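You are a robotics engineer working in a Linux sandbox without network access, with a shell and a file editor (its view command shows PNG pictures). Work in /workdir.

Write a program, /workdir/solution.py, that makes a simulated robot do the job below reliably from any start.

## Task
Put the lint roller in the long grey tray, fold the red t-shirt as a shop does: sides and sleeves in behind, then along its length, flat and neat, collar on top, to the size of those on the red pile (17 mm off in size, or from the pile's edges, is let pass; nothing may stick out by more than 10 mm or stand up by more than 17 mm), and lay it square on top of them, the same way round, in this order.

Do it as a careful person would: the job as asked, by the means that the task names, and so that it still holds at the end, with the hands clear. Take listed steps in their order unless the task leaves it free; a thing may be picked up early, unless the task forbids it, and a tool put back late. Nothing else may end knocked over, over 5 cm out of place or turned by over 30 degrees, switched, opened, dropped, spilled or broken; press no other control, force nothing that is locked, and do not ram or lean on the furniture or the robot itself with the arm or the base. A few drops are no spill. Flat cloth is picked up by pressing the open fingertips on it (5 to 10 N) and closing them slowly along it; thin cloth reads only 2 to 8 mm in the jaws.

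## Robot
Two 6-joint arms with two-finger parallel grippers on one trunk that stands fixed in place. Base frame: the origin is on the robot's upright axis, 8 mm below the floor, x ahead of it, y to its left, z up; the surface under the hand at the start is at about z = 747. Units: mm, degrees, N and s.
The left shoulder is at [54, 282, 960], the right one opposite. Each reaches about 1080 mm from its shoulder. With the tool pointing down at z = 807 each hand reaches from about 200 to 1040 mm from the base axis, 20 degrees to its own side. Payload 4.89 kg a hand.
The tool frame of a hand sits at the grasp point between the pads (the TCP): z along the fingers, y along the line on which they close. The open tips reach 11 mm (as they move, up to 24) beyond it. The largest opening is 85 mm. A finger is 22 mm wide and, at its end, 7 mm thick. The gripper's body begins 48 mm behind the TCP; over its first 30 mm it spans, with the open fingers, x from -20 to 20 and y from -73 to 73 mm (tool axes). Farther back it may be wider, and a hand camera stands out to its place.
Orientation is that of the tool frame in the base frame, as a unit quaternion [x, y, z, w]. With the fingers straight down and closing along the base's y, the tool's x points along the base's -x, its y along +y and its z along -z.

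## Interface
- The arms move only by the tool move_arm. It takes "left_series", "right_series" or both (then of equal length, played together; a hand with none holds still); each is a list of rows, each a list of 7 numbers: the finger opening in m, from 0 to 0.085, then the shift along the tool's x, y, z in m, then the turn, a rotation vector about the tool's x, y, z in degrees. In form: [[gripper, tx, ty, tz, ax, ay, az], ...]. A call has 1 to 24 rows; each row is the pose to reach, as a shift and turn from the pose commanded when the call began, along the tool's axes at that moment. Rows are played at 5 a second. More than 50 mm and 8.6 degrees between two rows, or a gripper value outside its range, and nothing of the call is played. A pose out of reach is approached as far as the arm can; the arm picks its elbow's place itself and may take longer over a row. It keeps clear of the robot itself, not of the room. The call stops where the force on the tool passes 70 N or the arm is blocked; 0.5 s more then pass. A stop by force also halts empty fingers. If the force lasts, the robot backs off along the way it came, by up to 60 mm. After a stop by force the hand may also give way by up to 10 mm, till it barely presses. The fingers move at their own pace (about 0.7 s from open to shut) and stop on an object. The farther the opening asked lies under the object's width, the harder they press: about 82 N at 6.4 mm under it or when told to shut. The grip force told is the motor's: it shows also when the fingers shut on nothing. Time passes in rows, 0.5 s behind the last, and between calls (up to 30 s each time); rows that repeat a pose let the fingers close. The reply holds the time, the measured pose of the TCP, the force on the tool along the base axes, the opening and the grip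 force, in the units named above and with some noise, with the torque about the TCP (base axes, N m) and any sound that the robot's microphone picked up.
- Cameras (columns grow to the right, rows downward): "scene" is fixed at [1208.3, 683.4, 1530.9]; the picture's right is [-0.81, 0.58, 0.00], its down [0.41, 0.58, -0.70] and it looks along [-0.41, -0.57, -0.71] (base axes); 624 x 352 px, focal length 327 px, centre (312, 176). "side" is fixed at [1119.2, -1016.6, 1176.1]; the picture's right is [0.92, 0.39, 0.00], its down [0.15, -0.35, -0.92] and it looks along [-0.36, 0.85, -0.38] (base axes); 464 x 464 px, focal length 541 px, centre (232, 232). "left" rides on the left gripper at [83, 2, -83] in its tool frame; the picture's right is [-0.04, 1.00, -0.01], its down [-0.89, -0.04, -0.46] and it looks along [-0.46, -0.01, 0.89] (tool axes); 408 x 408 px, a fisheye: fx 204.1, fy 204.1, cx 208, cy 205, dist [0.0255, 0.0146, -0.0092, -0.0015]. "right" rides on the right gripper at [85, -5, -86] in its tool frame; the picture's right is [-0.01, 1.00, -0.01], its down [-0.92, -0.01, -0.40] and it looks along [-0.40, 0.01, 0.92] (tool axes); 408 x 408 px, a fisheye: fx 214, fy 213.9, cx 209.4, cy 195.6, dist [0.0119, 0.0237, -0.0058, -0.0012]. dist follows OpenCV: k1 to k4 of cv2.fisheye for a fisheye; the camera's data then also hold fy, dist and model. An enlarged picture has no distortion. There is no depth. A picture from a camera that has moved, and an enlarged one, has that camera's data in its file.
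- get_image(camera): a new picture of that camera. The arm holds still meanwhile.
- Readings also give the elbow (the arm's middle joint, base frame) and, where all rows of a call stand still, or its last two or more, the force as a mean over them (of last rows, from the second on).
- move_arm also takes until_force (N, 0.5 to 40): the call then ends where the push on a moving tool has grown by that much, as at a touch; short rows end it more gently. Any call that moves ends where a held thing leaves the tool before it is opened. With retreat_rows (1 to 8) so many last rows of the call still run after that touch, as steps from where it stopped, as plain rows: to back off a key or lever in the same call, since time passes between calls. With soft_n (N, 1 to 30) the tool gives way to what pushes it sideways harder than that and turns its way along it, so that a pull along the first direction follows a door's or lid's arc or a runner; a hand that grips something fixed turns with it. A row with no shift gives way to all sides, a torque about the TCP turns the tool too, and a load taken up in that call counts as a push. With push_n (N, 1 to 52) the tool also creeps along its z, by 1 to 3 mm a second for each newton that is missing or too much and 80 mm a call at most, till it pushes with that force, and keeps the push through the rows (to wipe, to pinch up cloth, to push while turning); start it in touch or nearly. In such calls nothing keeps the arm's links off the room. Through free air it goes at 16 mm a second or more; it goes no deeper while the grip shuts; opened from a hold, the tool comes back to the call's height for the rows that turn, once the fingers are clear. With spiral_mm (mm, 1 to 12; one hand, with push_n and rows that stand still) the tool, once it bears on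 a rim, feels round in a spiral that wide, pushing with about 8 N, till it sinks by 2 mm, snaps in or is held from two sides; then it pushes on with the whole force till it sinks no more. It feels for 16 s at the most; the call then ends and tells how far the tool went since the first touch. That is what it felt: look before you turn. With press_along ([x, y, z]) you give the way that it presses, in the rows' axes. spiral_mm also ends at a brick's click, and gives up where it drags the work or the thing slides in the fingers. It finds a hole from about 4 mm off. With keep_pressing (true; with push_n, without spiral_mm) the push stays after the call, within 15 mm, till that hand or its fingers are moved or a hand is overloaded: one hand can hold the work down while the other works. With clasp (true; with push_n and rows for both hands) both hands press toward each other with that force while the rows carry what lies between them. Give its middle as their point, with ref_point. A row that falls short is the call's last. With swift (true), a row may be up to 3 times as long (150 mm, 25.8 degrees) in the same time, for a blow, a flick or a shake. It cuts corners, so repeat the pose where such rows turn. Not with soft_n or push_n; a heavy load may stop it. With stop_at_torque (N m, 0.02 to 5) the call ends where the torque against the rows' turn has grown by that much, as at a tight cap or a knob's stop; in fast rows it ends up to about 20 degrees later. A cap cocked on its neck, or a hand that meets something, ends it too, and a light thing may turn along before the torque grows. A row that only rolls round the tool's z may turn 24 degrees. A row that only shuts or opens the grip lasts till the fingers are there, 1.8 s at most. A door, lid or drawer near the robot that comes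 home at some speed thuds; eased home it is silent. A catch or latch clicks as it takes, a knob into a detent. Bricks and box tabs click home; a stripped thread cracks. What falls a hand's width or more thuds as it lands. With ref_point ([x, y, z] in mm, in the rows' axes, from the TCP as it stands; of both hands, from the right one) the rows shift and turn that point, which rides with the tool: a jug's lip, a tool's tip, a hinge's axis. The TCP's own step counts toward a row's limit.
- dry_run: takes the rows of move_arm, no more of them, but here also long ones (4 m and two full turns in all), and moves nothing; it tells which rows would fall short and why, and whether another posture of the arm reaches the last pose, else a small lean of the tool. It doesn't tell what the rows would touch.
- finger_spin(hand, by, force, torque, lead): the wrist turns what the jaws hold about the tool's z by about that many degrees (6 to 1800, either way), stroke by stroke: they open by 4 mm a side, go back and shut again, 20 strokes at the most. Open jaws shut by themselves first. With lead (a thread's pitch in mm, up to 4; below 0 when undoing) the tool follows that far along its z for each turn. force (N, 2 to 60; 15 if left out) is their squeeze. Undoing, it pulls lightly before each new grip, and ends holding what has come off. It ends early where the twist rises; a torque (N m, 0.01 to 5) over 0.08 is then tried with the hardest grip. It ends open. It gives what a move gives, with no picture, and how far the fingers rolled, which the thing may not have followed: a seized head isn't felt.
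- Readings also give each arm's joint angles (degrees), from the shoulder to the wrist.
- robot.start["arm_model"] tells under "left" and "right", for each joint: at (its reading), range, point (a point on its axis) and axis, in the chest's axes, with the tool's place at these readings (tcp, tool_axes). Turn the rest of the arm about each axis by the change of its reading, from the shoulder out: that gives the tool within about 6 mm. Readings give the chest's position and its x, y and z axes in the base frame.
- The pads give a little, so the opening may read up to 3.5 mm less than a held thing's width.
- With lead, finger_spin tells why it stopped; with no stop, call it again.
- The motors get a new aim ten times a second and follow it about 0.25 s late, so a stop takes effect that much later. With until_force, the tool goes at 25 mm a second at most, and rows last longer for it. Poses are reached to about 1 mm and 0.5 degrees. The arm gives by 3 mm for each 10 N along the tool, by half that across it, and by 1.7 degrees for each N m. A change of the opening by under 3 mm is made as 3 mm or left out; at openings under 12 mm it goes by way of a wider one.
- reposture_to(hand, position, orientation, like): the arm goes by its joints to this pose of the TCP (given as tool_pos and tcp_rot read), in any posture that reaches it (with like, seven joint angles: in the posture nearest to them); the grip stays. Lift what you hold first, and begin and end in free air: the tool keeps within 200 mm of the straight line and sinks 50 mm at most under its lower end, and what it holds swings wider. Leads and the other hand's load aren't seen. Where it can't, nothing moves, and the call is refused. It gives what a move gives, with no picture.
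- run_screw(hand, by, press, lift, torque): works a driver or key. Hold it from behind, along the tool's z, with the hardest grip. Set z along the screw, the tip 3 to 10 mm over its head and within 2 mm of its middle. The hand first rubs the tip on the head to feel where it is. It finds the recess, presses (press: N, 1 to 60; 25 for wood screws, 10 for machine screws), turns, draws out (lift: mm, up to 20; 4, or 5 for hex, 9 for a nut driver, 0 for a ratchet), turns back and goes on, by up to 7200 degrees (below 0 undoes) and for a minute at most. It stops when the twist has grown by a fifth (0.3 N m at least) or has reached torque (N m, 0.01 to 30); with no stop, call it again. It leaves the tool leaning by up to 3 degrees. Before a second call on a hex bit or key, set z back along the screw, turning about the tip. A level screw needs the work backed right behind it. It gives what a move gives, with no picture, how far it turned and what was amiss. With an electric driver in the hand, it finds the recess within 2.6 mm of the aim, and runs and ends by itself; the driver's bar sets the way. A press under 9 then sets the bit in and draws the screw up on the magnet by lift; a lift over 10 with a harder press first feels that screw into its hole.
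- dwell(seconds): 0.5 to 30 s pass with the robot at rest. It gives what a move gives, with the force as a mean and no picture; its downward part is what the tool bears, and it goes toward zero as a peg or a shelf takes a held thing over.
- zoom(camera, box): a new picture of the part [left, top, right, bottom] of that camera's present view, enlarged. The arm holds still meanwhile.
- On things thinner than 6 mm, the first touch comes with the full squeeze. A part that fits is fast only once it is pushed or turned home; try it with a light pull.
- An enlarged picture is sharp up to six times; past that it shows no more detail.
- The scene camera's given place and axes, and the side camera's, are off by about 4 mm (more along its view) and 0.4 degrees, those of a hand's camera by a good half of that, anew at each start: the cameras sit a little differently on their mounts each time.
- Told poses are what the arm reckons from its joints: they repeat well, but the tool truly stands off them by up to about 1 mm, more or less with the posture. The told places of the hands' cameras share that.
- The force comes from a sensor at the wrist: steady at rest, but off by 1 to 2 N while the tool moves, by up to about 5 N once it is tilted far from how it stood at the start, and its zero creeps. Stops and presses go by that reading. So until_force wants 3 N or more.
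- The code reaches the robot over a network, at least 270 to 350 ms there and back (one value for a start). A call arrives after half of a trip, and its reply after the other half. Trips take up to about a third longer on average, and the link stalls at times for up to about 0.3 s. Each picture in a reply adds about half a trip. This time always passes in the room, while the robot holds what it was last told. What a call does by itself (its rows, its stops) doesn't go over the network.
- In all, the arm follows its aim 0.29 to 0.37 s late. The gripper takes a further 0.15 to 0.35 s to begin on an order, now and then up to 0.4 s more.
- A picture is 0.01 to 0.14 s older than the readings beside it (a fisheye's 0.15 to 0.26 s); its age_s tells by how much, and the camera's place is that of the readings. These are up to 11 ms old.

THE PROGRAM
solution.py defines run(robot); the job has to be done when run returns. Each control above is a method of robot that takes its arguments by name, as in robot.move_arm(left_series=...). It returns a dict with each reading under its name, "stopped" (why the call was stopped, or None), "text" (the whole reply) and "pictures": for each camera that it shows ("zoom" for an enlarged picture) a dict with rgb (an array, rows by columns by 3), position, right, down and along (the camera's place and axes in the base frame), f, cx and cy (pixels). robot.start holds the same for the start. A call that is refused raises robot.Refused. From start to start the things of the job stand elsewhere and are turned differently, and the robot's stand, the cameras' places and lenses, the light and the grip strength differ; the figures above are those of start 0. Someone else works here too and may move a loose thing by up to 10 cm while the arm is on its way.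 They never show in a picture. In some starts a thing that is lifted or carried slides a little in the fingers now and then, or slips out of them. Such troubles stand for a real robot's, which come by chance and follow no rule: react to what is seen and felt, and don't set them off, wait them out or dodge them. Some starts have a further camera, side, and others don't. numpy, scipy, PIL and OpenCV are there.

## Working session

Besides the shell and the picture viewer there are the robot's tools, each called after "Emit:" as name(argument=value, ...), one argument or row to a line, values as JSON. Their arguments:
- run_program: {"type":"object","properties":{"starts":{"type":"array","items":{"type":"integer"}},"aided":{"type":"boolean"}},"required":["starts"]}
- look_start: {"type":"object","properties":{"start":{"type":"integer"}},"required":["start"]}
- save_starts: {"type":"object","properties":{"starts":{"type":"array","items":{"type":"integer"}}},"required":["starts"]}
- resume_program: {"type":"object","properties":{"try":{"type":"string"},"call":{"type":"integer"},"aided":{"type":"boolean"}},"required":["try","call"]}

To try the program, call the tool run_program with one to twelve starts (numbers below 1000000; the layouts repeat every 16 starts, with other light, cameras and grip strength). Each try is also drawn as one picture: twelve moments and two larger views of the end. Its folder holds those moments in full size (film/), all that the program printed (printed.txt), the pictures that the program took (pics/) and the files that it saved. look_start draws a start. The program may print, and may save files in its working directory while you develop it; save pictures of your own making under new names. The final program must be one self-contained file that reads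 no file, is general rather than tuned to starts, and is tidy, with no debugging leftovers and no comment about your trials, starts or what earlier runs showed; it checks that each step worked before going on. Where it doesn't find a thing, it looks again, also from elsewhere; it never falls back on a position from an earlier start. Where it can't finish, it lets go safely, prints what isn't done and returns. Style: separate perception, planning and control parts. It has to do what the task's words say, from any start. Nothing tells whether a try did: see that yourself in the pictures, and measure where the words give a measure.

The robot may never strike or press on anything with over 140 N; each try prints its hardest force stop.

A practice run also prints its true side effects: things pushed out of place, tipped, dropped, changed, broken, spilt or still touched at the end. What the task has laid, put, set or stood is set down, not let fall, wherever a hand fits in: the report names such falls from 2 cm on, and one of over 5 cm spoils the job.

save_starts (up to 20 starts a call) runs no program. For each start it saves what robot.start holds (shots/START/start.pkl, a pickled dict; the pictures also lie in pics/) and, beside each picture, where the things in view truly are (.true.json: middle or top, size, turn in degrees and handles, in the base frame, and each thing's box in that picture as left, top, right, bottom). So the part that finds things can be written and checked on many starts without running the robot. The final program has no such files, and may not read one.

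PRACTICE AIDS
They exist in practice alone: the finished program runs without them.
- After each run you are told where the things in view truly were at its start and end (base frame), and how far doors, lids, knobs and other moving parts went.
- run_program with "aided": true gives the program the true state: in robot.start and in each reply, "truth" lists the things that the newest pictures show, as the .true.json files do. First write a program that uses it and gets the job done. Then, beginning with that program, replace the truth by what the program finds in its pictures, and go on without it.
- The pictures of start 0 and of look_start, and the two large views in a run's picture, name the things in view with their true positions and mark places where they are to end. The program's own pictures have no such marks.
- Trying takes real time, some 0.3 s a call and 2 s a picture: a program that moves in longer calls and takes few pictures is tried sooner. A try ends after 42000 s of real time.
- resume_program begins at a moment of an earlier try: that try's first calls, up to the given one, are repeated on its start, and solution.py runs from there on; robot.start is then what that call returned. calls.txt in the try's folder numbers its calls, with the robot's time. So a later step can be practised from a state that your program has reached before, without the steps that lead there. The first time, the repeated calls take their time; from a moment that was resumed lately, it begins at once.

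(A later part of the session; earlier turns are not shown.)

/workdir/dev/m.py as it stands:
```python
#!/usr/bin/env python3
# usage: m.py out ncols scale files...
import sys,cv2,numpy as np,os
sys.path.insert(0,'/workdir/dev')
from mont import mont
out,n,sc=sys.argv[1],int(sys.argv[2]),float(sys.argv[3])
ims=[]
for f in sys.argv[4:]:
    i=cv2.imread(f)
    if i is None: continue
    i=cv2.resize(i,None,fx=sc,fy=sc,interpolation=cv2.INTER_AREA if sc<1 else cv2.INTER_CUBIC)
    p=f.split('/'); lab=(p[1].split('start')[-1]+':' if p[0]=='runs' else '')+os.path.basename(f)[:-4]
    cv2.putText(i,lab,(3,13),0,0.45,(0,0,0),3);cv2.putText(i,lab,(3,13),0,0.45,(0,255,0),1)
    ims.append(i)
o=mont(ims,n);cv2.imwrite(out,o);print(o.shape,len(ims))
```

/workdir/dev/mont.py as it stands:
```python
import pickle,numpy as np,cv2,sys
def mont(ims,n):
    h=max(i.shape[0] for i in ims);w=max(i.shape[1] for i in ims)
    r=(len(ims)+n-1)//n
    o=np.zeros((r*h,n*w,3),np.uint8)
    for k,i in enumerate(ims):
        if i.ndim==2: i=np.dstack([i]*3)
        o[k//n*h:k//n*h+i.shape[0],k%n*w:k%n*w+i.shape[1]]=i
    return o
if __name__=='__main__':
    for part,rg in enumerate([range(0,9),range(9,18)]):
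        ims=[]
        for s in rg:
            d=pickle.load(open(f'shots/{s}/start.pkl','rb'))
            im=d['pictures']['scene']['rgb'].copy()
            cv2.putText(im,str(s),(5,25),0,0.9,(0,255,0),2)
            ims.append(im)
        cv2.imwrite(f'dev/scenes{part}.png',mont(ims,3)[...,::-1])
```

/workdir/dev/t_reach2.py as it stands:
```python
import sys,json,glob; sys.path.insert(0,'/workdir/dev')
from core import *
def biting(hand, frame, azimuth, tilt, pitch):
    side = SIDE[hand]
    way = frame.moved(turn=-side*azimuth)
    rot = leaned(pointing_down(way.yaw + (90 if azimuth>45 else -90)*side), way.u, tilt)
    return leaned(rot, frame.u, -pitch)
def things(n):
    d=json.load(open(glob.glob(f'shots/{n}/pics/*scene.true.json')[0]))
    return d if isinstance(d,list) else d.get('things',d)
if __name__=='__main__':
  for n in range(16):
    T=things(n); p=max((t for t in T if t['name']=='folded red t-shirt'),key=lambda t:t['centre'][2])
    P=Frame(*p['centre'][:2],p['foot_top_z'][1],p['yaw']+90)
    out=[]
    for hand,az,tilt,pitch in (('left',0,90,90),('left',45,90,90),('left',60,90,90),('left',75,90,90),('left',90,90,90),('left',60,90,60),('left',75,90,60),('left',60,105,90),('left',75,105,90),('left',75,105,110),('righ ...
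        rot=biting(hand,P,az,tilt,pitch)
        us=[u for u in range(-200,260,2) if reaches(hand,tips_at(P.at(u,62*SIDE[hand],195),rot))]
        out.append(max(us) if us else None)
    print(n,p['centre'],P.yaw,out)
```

View /workdir/dev/b.png

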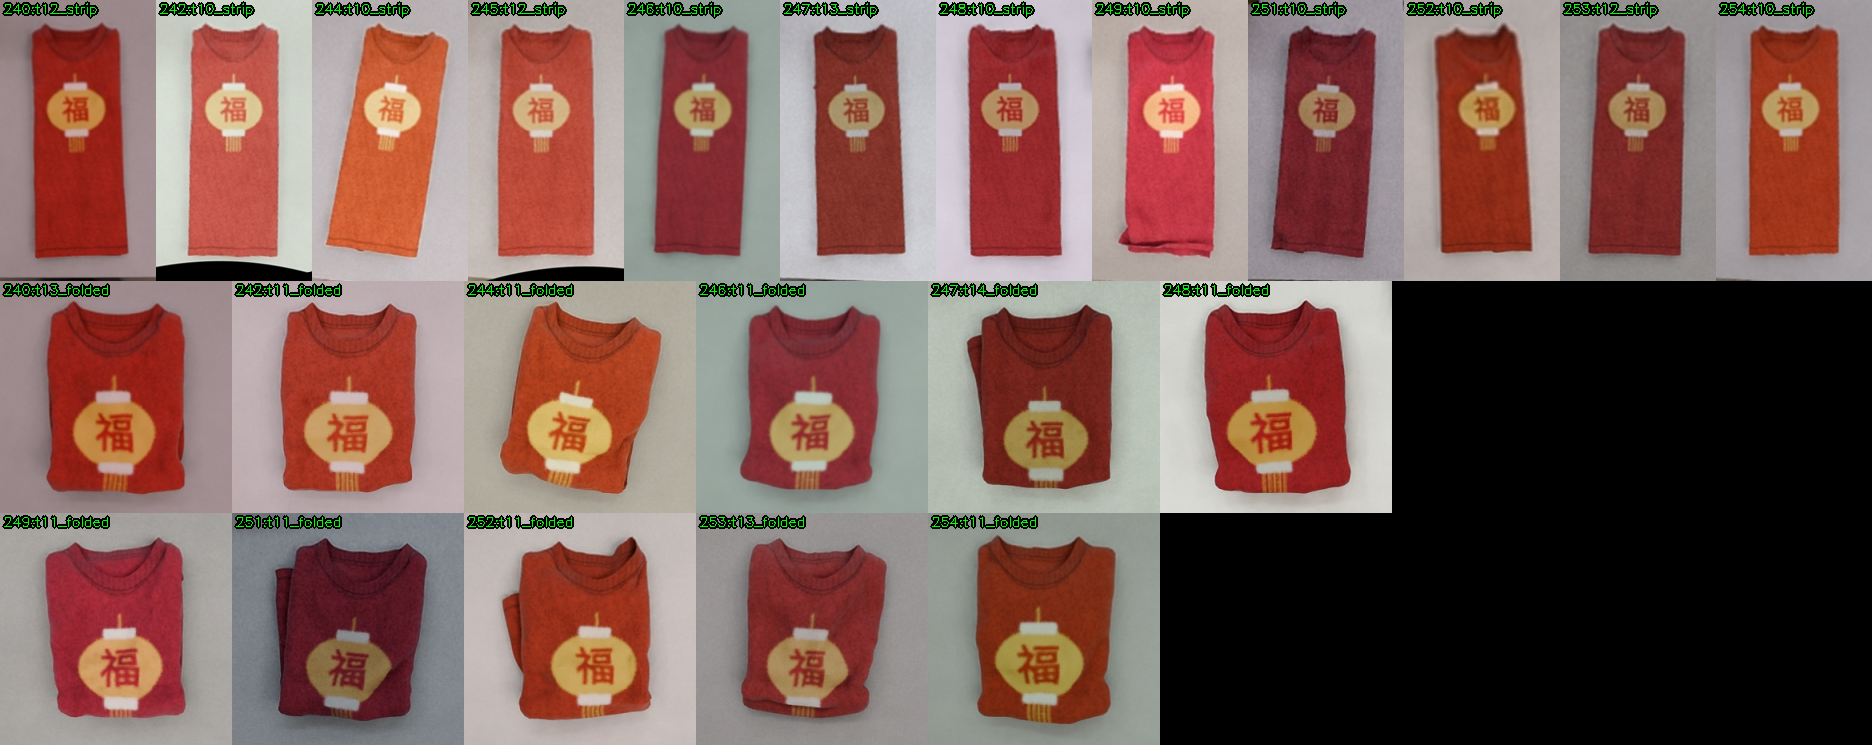

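```bash
cd /workdir; for d in runs/015_start2{44,47,51,52,40} runs/016_*; do echo -n "${d##runs/} "; grep -hE " (up) own" $d/log.txt | sed -E 's/, /,/g; s/ corn.*//; s/^ +up own//' | tr '\n' ' '; echo; done;  python3 dev/m.py dev/b.png 6 0.62 runs/016_*/v_up_*.png
```

```text
015_start244  [[-27,9,-1],[-20,-28,0],[1,21,38],[18,-76,79]] neck [43,0,-1] mid [3,-6,101] top 207 
015_start247  [[-34,53,-1],[-21,-24,-1],[-14,14,55],[17,-49,71]] neck [47,2,11] mid [2,0,110] top 210 
015_start251  [[-18,53,7],[-15,-10,11],[-7,58,61],[7,-18,36]] neck [25,4,1] mid [2,6,111] top 219 
015_start252  [[-22,18,-1],[-9,-37,1],[6,17,43],[13,-74,90]] neck [35,21,3] mid [4,-4,107] top 211 
015_start240  [[-14,27,2],[-11,-25,1],[4,38,38],[19,-67,62]] neck [33,3,0] mid [1,-2,103] top 211 
016_start240  [[-13,20,4],[0,-11,4],[-2,20,44],[14,-71,79]] neck [40,0,0] mid [7,-1,105] top 209 
016_start242  [[-2,1,6],[-30,1,10],[3,70,68],[20,-71,78]] neck [49,-2,-1] mid [6,0,106] top 211 
016_start244  [[-23,16,0],[-13,-14,0],[3,43,52],[20,-64,87]] neck [23,-1,0] mid [4,-2,107] top 210 
016_start245  [[-39,16,5],[2,-1,3],[-10,21,54],[35,-75,88]] neck [43,-11,-1] mid [5,-4,107] top 210 
016_start246  [[-35,-8,4],[-25,-3,12],[-14,39,51],[11,-71,83]] neck [33,-6,-1] mid [2,-6,106] top 211 
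016_start247  [[-53,19,-1],[-40,-10,-1],[-5,72,82],[14,-66,96]] neck [38,-1,3] mid [1,0,108] top 209 
016_start248  [[-15,1,8],[-13,-2,10],[34,70,90],[14,-53,55]] neck [42,17,0] mid [5,4,109] top 213 
016_start249  [[-14,42,0],[-24,-21,0],[17,75,96],[4,-51,66]] neck [42,6,4] mid [3,7,108] top 211 
016_start251  [[-28,34,-1],[-25,3,0],[8,55,81],[30,-67,96]] neck [21,-18,5] mid [3,0,109] top 211 
016_start252  [[-17,21,6],[-51,-1,0],[30,47,101],[-25,-2,51]] neck [15,-23,9] mid [4,-2,111] top 210 
016_start253  [[-44,10,5],[-17,2,-1],[3,38,52],[34,-63,81]] neck [12,-9,3] mid [5,-2,107] top 204 
016_start254  [[-21,-5,-1],[-35,8,16],[-8,44,46],[25,-66,78]] neck [48,1,-1] mid [3,-2,103] top 209 
(576, 1728, 3) 12
```

View /workdir/dev/b.png

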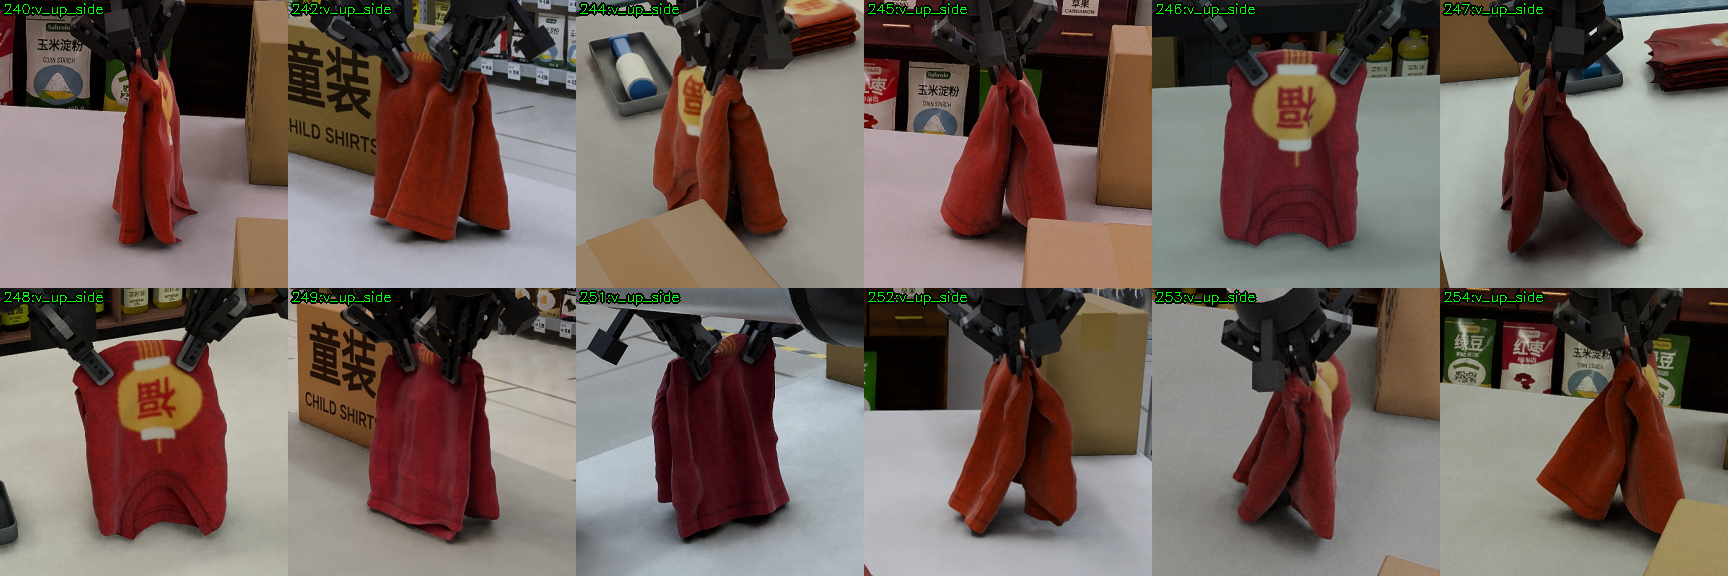

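```bash
cd /workdir; ls; wc -l dev/core.py solution.py
```

```text
dev
pics
runs
shots
solution.py
start0
  952 dev/core.py
   65 solution.py
 1017 total
```

```bash
cd /workdir; sed -n 1,480p dev/core.py
```

```text
"""Puts the lint roller in the tray, shop-folds the red t-shirt and lays it on the red pile.

Lengths are in mm, angles in degrees and forces in N, all in the robot's base frame.
"""
import itertools
from typing import NamedTuple

import cv2
import numpy as np
from scipy import ndimage
from scipy.spatial import cKDTree
from scipy.spatial.transform import Rotation, Slerp

SIDE = {'left': 1, 'right': -1}
OTHER = {'left': 'right', 'right': 'left'}
UP = np.array([0.0, 0.0, 1.0])


class Trouble(Exception):
    """A step did not work."""


class Slipped(Trouble):
    """What a hand held has left it."""


class FellShort(Trouble):
    """An arm could not follow its way."""


def wrap(angle):
    return (angle + 180) % 360 - 180


def heading(vector):
    return np.degrees(np.arctan2(vector[1], vector[0]))


class Frame(NamedTuple):
    """A place on a level surface: u runs along its yaw, v to the left of that."""
    x: float
    y: float
    z: float
    yaw: float = 0.0

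    @property
    def u(self):
        return np.array([np.cos(np.radians(self.yaw)), np.sin(np.radians(self.yaw)), 0.0])

    @property
    def v(self):
        return np.cross(UP, self.u)

    def at(self, u=0.0, v=0.0, height=0.0):
        return np.array(self[:3]) + np.multiply.outer(u, self.u) + np.multiply.outer(v, self.v) + height * UP

    def local(self, points):
        offsets = np.asarray(points)[..., :2] - self[:2]
        return offsets @ self.u[:2], offsets @ self.v[:2]

    def moved(self, u=0.0, v=0.0, turn=0.0):
        return Frame(*self.at(u, v), wrap(self.yaw + turn))

    def distance(self, other):
        return np.hypot(self.x - other[0], self.y - other[1])


# ----------------------------------------------------------------------------------------------
# Perception
# ----------------------------------------------------------------------------------------------

class Box(NamedTuple):
    """A thing's footprint about its middle; `whole` tells that all of it was seen."""
    frame: Frame
    length: float
    width: float
    whole: bool = True


class Folded(NamedTuple):
    """Folded cloth about its middle, u toward the collar, with its widths from end to end."""
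    frame: Frame
    length: float
    widths: np.ndarray
    sticks_out: float
    whole: bool

    @property
    def width(self):
        return np.median(self.widths)


class Shirt(NamedTuple):
    """The open shirt about its middle, and the points of its outline."""
    frame: Frame
    outline: np.ndarray
    whole: bool


# Left half of the shirt's cut, as (u, v) from the middle of the hem round to the middle of the neck.
CUT = np.array([(0, 0), (0, 166), (263, 167), (250, 205), (339, 262), (402, 160), (437, 70), (450, 54),
                (441, 38), (436, 0)], float)
CUT_MIDDLE = 233
HANDLE_SHARE = 0.54     # of the lint roller's length


def project(camera, points):
    """Pixels at which a camera sees points; far outside the picture where it cannot see them."""
    rays = np.asarray(points, float) - camera['position']
    x, y, z = rays @ camera['right'], rays @ camera['down'], rays @ camera['along']
    if camera.get('model') == 'fisheye':
        radius = np.hypot(x, y) + 1e-9
        angle = np.arctan2(radius, z)
        bent = angle * np.polyval([*camera['dist'][::-1], 1], angle ** 2)
        scale = np.where(angle * camera['f'] < 0.53 * len(camera['rgb']), bent / radius, 1e3)
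    else:
        scale = np.where(z > 1, 1 / np.maximum(z, 1), 1e3)
    return np.stack([camera['cx'] + camera['f'] * x * scale,
                     camera['cy'] + camera.get('fy', camera['f']) * y * scale], -1)


class TopView:
    """A picture redrawn on a level plane, with the table's colour taken as white."""

    def __init__(self, camera, frame, half_length, half_width, step=1.0):
        self.frame, self.step = frame, step
        u, v = np.meshgrid(np.arange(-half_length, half_length, step),
                           np.arange(-half_width, half_width, step), indexing='ij')
        places = frame.at(u, v)
        self.xy = places[..., :2]
        pixels = project(camera, places).astype(np.float32) - 0.5
        self.seen = ((pixels >= 0) & (pixels <= np.array(camera['rgb'].shape[1::-1]) - 1)).all(-1)
        rgb = cv2.remap(camera['rgb'].astype(np.float32), pixels, None, cv2.INTER_LINEAR,
                        borderMode=cv2.BORDER_REPLICATE)
        rgb = cv2.GaussianBlur(rgb, (0, 0), 1.0)
        colours = rgb[self.seen] if self.seen.any() else rgb[0]
        paleness = colours.min(-1)
        white = np.median(colours[paleness >= np.percentile(paleness, 65)], 0)
        self.r, self.g, self.b = np.moveaxis(rgb / np.maximum(white, 1), -1, 0)
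        self.light = (self.r + self.g + self.b) / 3
        self.redness = (self.r - self.g) / (self.r + self.g + 0.06)
        self.blueness = (self.b - self.r) / (self.b + self.r + 0.06)

    @property
    def red(self):
        return self.seen & (self.redness > 0.24) & (self.r - self.g > 1.6 * (self.g - self.b))

    @property
    def blue(self):
        return self.seen & (self.blueness > 0.2) & (self.b > 0.3)

    @property
    def shade(self):
        """The logarithm of the brightness, where the picture shows no colour."""
        return np.where(self.seen & (abs(self.blueness) < 0.2), np.log(self.r + 0.05), np.nan)

    def blobs(self, mask, least_area, mend=0.0, trim=0.0):
        """The mask's patches, filled in, each with whether it lies wholly in view."""
        mask = mask.astype(np.uint8)
        for operation, size in ((cv2.MORPH_OPEN, trim), (cv2.MORPH_CLOSE, mend)):
            size = round(size / self.step) | 1
            mask = cv2.morphologyEx(mask, operation, cv2.getStructuringElement(cv2.MORPH_ELLIPSE, (size, size)))
        labels, _ = ndimage.label(ndimage.binary_fill_holes(mask))
        rim = ~ndimage.binary_erosion(self.seen, iterations=2)
        areas = np.bincount(labels.ravel())[1:] * self.step ** 2
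        for label in np.flatnonzero(areas >= least_area) + 1:
            blob = labels == label
            yield blob, not (blob & rim).any()

    def within(self, frame, half_length, half_width):
        u, v = frame.local(self.xy)
        return self.seen & (abs(u) < half_length) & (abs(v) < half_width)


def table_height(first, second, around):
    """The height at which two cameras agree on where the flat red cloth lies."""
    def mismatch(z):
        views = [TopView(camera, around._replace(z=z), 300, 330, 3.0) for camera in (first, second)]
        both = np.logical_and(*[view.seen & (view.r > 0.25) for view in views])
        return np.mean((views[0].red ^ views[1].red)[both])

    coarse = min(around.z + np.arange(-36, 37, 6.0), key=mismatch)
    return min(coarse + np.arange(-4, 4.1), key=mismatch) - 1


def roll_likeness(view, frame):
    """How much the stretch about `frame` looks like a pale roll, shaded on both sides."""
    near = view.within(frame, 28, 30)
    if near.sum() * view.step ** 2 < 2500:
        return 0.0
    v = frame.local(view.xy[near])[1]
    profile = ndimage.median(view.g[near], ((v + 30) // 5).astype(int), np.arange(12))
    pale = min(profile[4:8]) > 0.55
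    return pale * np.sqrt(np.ptp(profile[:6]) * np.ptp(profile[6:]))


def find_roller(view):
    """The lint roller by its blue handle; u points from the handle to the roll."""
    best, best_score = None, 0.0
    for blob, whole in view.blobs(view.blue, 900, mend=5, trim=7):
        points = view.xy[blob]
        axis = np.linalg.svd(points - points.mean(0), full_matrices=False)[2][0]
        handle = Frame(*points.mean(0), view.frame.z, heading(axis))
        u = handle.local(points)[0]
        length = np.ptp(u)
        width = len(points) * view.step ** 2 / length
        if not (50 < length < 155 and 14 < width < 45):
            continue
        for turn in (0, 180):
            middle = handle.moved((u.min() + u.max()) / 2, 0, turn).moved((length / HANDLE_SHARE - length) / 2)
            score = roll_likeness(view, middle.moved(56)) + 0.01
            if score > best_score:
                best = Box(middle, length / HANDLE_SHARE, width, whole and length > 85 and score > 0.05)
                best_score = score
    return best


def brightening(shade, axis, step):
    """How surely each pixel lies on a sharp edge that gets paler (1) or darker (-1) along an axis."""
    span = max(1, round(3 / step))
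    change = np.nan_to_num(np.roll(shade, -span, axis) - np.roll(shade, span, axis))
    return np.sign(change) * change ** 2 / (change ** 2 + 0.1 ** 2)


def facing_edges(shade, axis, step, distances, run):
    """For each pixel, the strength and distance of the best two straight edges about a dark middle there."""
    edges = ndimage.uniform_filter1d(brightening(shade, axis, step), round(run / step), 1 - axis)
    halves = np.arange(*np.round(np.array(distances) / 2 / step).astype(int))
    pairs = np.array([np.minimum(np.roll(edges, -half, axis), -np.roll(edges, half, axis)) for half in halves])
    return pairs.max(0).clip(0), 2 * step * halves[pairs.argmax(0)]


def find_tray(view):
    """The tray as a long grey rectangle with sharp edges; u points to the robot's right."""
    def best_at(turn, thinning):
        layers = np.dstack([view.shade, view.xy])[::thinning, ::thinning].astype(np.float32)
        size, step = int(np.hypot(*layers.shape[:2])), view.step * thinning
        middle = np.array(layers.shape[1::-1]) / 2
        matrix = cv2.getRotationMatrix2D(tuple(middle), turn, 1)
        matrix[:, 2] += size / 2 - middle
        layers = cv2.warpAffine(layers, matrix, (size, size), borderValue=(np.nan,) * 3)
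        ends, lengths = facing_edges(layers[..., 0], 0, step, (220, 310), 70)
        sides, widths = facing_edges(layers[..., 0], 1, step, (80, 120), 220)
        scores = ends * sides
        at = np.unravel_index(scores.argmax(), scores.shape)
        frame = Frame(*layers[at][1:].tolist(), view.frame.z, (view.frame.yaw - turn) % 180 - 180)
        return scores[at], turn, Box(frame, lengths[at], widths[at], scores[at] > 0.35)

    rough = max(best_at(turn, round(4 / view.step)) for turn in range(0, 180, 3))[1]
    score, _, tray = max(best_at(rough + turn, 1) for turn in range(-2, 3))
    return tray if score > 0.2 else None


def tray_lies_at(camera, tray):
    """Whether the end of the tray that lies behind the hand is still where it was."""
    view = TopView(camera, tray.frame.moved(-tray.length / 2), 80, 80)
    u, v = view.frame.local(view.xy)
    along, across = (brightening(view.shade, axis, view.step) for axis in (0, 1))
    end = -along[abs(u[:, 0]) < 14][:, abs(abs(v[0]) - tray.width / 2 + 13) < 6].mean(1).min()
    sides = [(side * across[abs(u[:, 0] - 35) < 22][:, abs(v[0] - side * tray.width / 2) < 11]).mean(0).max()
             for side in (1, -1)]
    return min(end, *sides) > 0.25


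def find_folded(view, lengths, near):
    """The folded red cloth nearest to `near` whose length lies between `lengths`."""
    found = []
    for blob, whole in view.blobs(view.red, 18000, mend=9, trim=3):
        points = view.xy[blob]
        frame = Frame(*points.mean(0), view.frame.z, (cv2.minAreaRect(points.astype(np.float32))[2] + 45) % 90 - 45)
        for _ in range(3):
            u, v = frame.local(points)
            first, last = np.percentile(u, [0.6, 99.95])
            stations = np.arange(first + 15, last - 40, 8.0)
            edges = np.array([(v[abs(u - at) < 3].min(), v[abs(u - at) < 3].max()) for at in stations])
            if len(stations) < 8:
                break
            slope, offset = np.polyfit(stations, edges.mean(1), 1)
            middle = (first + last) / 2
            frame = frame.moved(middle, offset + slope * middle, np.degrees(np.arctan(slope)))
        else:
            widths = np.ptp(edges, axis=1) + view.step
            sticks_out = abs(frame.local(points)[1]).max() - np.median(widths) / 2
            if lengths[0] < last - first < lengths[1] and 130 < np.median(widths) < 270:
                found.append(Folded(frame, last - first + 3, widths, sticks_out, whole))
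    return min(found, key=lambda cloth: cloth.frame.distance(near), default=None)


def cut_outline(side):
    """Points along one half of the shirt's cut."""
    run = np.r_[0, np.cumsum(np.linalg.norm(np.diff(CUT, axis=0), axis=1))]
    steps = np.arange(0, run[-1], 4.0)
    return np.stack([np.interp(steps, run, CUT[:, 0]), side * np.interp(steps, run, CUT[:, 1])], 1)


def fit_cut(cut, outline, frame, slacks=(30, 15, 8, 4)):
    """Lays points of the cut on an outline; gives the hem's frame and by how much each point misses."""
    tree = cKDTree(outline)
    for slack in np.repeat(slacks, 8):
        misses, nearest = tree.query(frame.at(*cut.T)[:, :2])
        weights = 1 / (1 + (misses / slack) ** 2) ** 2
        source, target = cut @ [1, 1j], outline[nearest] @ [1, 1j]
        source_mean, target_mean = np.average(source, weights=weights), np.average(target, weights=weights)
        turn = np.angle(np.sum(weights * np.conj(source - source_mean) * (target - target_mean)))
        origin = target_mean - np.exp(1j * turn) * source_mean
        frame = Frame(origin.real, origin.imag, frame.z, np.degrees(turn))
    return frame, tree.query(frame.at(*cut.T)[:, :2])[0]


def find_shirt(view):
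    """The open shirt, as the largest red patch with the shirt's cut fitted to it."""
    blob, whole = max(view.blobs(view.red, 85000, mend=5), key=lambda found: found[0].sum(), default=(None, None))
    if blob is None:
        return None
    outline = view.xy[blob & ~ndimage.binary_erosion(blob)]
    cut = np.vstack([cut_outline(side) for side in (1, -1)])
    fits = [fit_cut(cut, outline, Frame(*view.xy[blob].mean(0), view.frame.z, yaw).moved(-CUT_MIDDLE))
            for yaw in range(-180, 180, 20)]
    hem, misses = max(fits, key=lambda fit: np.mean(fit[1] < 5))
    return Shirt(hem.moved(CUT_MIDDLE), outline, np.mean(misses < 10) > (0.4 if whole else 0.7))


# ----------------------------------------------------------------------------------------------
# Planning
# ----------------------------------------------------------------------------------------------

class Pose(NamedTuple):
    """Where a hand's TCP is, how the tool is turned and how far its fingers are open."""
    tcp: np.ndarray
    rot: Rotation
    grip: float

    def shifted(self, by, grip=None):
        return Pose(self.tcp + by, self.rot, self.grip if grip is None else grip)


ARM_BASE = {hand: np.array([60.0, 420.0 * side, 960.0]) for hand, side in SIDE.items()}
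WRIST_BEHIND, WRIST_ASIDE, WRIST_LINK, FULL_STRETCH = 242, 134, 100, 806
OPEN = 85.0
CAMERA_OFFSET = 82      # the hand's camera sits this far beside and behind the TCP
ROLL_BALANCE = 0.14     # the roller balances this share of its length from its middle, on the roll
CARRY_HEIGHT = 47       # of the roller's underside
PILE_CLEARANCE = 215    # from the pile's edge to the middle of the folding place
WRIST_CLEARANCE = 265   # between the wrists while one hand works behind the other

# Side folds. For the hem and the shoulder: the pinch on the shirt as (u, v), then the way of the
# fingertips as (across the finished strip, height, tilt), out to lay the lower flap and back to
# lay the body on it with the other flap turned under.
HEM_SWEEP = ((25, 89),
             ((211, 370, 0), (151, 345, 0), (51, 290, 0), (-49, 225, 0), (-99, 185, 0)),
             ((-75, 160, 0), (-47, 135, 3), (-13, 100, 10), (14, 64, 20), (45, 47, 25), (65, 29, 28), (76, 10, 30)))
SHOULDER_SWEEP = ((412, 83),
                  ((204, 370, 0), (144, 345, 0), (44, 290, 0), (-56, 225, 0), (-106, 185, 0)),
                  ((-93, 158, 0), (-72, 137, 3), (-24, 112, 8), (18, 80, 15), (47, 55, 22), (64, 31, 26), (74, 10, 28)))
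SWEEP_OFF = ((82, 22, 28), (95, 60, 15), (95, 110, 0))
UPTURNED_HEM = 30       # the hem's pinch moves up by this much where the hem lies turned over

# Length fold: the pinches on the strip as (u, v), and the way of the fingertips as (u, height, tilt).
WAIST_PINCH = (205, 58)
FOLD_UP = ((235, 45, 0), (300, 130, 8), (355, 197, 15), (380, 205, 15))
FOLD_DOWN = ((305, 192, 15), (240, 165, 15), (175, 105, 15), (143, 48, 22), (130, 15, 30))
WAIST_LEAN = 10

# Carrying the folded shirt by its fold: the bite as (into the fold, tilt, opening), then the way of the
# fingertips as (u, height, tilt), up from the middle of the shirt and down to the middle of the pile.
FOLD_BITE = (22, 40, 50)
CARRY_UP = ((-80, 50, 40), (-45, 110, 45), (10, 170, 55), (40, 215, 65))
CARRY_DOWN = ((100, 235, 65), (95, 203, 65), (68, 186, 65), (15, 160, 60), (-45, 103, 50), (-75, 48, 42), (-88, 15, 38))


def tip_reach(grip):
    """How far the fingertips stand beyond the TCP at an opening."""
    return np.sqrt(57.15 ** 2 - (grip / 2 - 6) ** 2) - 33.15


def pointing_down(yaw):
    """Fingers down and closing across the heading `yaw`, the camera behind them."""
    return Rotation.from_euler('z', yaw, degrees=True) * Rotation.from_quat([0, 1, 0, 0])


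def leaned(rot, toward, angle):
    """The tool with its fingers swung toward a level direction."""
    return Rotation.from_rotvec(np.cross(toward, UP) * angle, degrees=True) * rot


def tips_at(point, rot, grip=0.0):
    """The pose that has the shut fingertips at a point."""
    return Pose(point - rot.apply([0, 0, tip_reach(0)]), rot, grip)


def tip_depth(rot, grip):
    """How far the lowest corner of the fingertips lies under the TCP."""
    x, y, z = rot.as_matrix()[2]
    return abs(x) * 10 + abs(y) * (grip / 2 + 6) - z * tip_reach(grip)


def resting_at(point, rot, grip):
    """The pose that has the open fingers about a point, their lowest corner at its height."""
    return Pose(np.array([*tips_at(point, rot).tcp[:2], point[2] + tip_depth(rot, grip)]), rot, grip)


def wrist_of(pose):
    return pose.tcp - pose.rot.apply([0, 0, WRIST_BEHIND])


def reaches(hand, pose):
    wrist = wrist_of(pose) - ARM_BASE[hand]
    aside = np.degrees(np.arcsin(min(1, WRIST_ASIDE / np.hypot(*wrist[:2]))))
    plane = Frame(0, 0, 0, heading(wrist) + SIDE[hand] * aside)
    link = np.cross(pose.rot.apply([0, 0, 1]), plane.v)
    forearm_end = wrist - WRIST_LINK * link / np.linalg.norm(link)
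    return np.hypot(forearm_end @ plane.u, forearm_end[2]) < FULL_STRETCH


def leaning_to_reach(hand, point, rot, toward, most=40):
    """Shut fingertips at a point, leaning toward a direction as little as the arm's length allows."""
    for angle in range(0, most + 1, 2):
        pose = tips_at(point, leaned(rot, toward, angle))
        if reaches(hand, pose):
            return pose
    raise Trouble(f'the {hand} hand cannot reach {np.round(point)}')


def within_reach(hand, pose):
    """A pose, drawn toward the arm's base as far as it must be to be reached."""
    homeward = Frame(0, 0, 0, heading(ARM_BASE[hand] - pose.tcp)).u
    while not reaches(hand, pose):
        pose = pose.shifted(5 * homeward)
    return pose


def viewpoint(hand, frame, height):
    """The hand with its camera at a height over a place, or as near to there as it reaches."""
    return within_reach(hand, Pose(frame.at(CAMERA_OFFSET, 0, height - CAMERA_OFFSET), pointing_down(frame.yaw), OPEN))


def parked(hand, table):
    return Pose(np.array([470.0, 540.0 * SIDE[hand], table + 290]), pointing_down(0), OPEN)


def roll_pose(hand, hold, height, grip=0.0):
    """The fingers on both sides of a roll that lies along `hold`, leaning across it if they must."""
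    point = hold.at(height=height)
    outward = hold.v * np.copysign(1, (point - ARM_BASE[hand]) @ hold.v)
    return leaning_to_reach(hand, point, pointing_down(hold.yaw), outward, 20)._replace(grip=grip)


def can_take(hand, hold, height=70):
    try:
        return bool(roll_pose(hand, hold, height))
    except Trouble:
        return False


def lies_in(roller, tray):
    u, v = tray.frame.local([roller.frame.at(end * roller.length / 2) for end in (-1, 1)])
    return abs(u).max() < tray.length / 2 and abs(v).max() < tray.width / 2 - 12


def relay_place(shirt, hand, ahead):
    """Where `hand` lays the roller for the other one: on the bare table beside the shirt's body."""
    place = shirt.frame.moved(120 - CUT_MIDDLE + ahead, 225 * SIDE[hand])
    while not can_take(OTHER[hand], place.moved(15, 15 * SIDE[hand])):
        place = place._replace(y=place.y - 5 * SIDE[hand])
    return place


def pinch_points(shirt):
    """The side of the shirt that lies flat, and the two places to pinch on its fold line with their u."""
    hem = shirt.frame.moved(-CUT_MIDDLE)
    fits = {side: fit_cut(cut_outline(side), shirt.outline, hem, (15, 8, 4)) for side in (1, -1)}
    disorder = {side: np.mean(np.clip(misses - 3, 0, 10)) for side, (_, misses) in fits.items()}
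    side = 1 if disorder[1] < disorder[-1] + 0.1 else -1
    hem, cut = fits[side][0], cut_outline(side)
    corner = fit_cut(cut[(cut[:, 0] < 200) & (abs(cut[:, 1]) > 105)], shirt.outline, hem, (10, 4))[0]
    sleeve = fit_cut(cut[cut[:, 0] > 160], shirt.outline, hem, (6, 4))[0]
    hem_upturned = cKDTree(shirt.outline).query(corner.at(0, 60 * side)[:2])[0] > 9
    (hem_u, hem_v), (shoulder_u, shoulder_v) = HEM_SWEEP[0], SHOULDER_SWEEP[0]
    return side, [(Frame(*part.at(u, side * v), hem.yaw), u) for part, u, v in
                  ((corner, hem_u + UPTURNED_HEM * hem_upturned, hem_v), (sleeve, shoulder_u, shoulder_v))]
```

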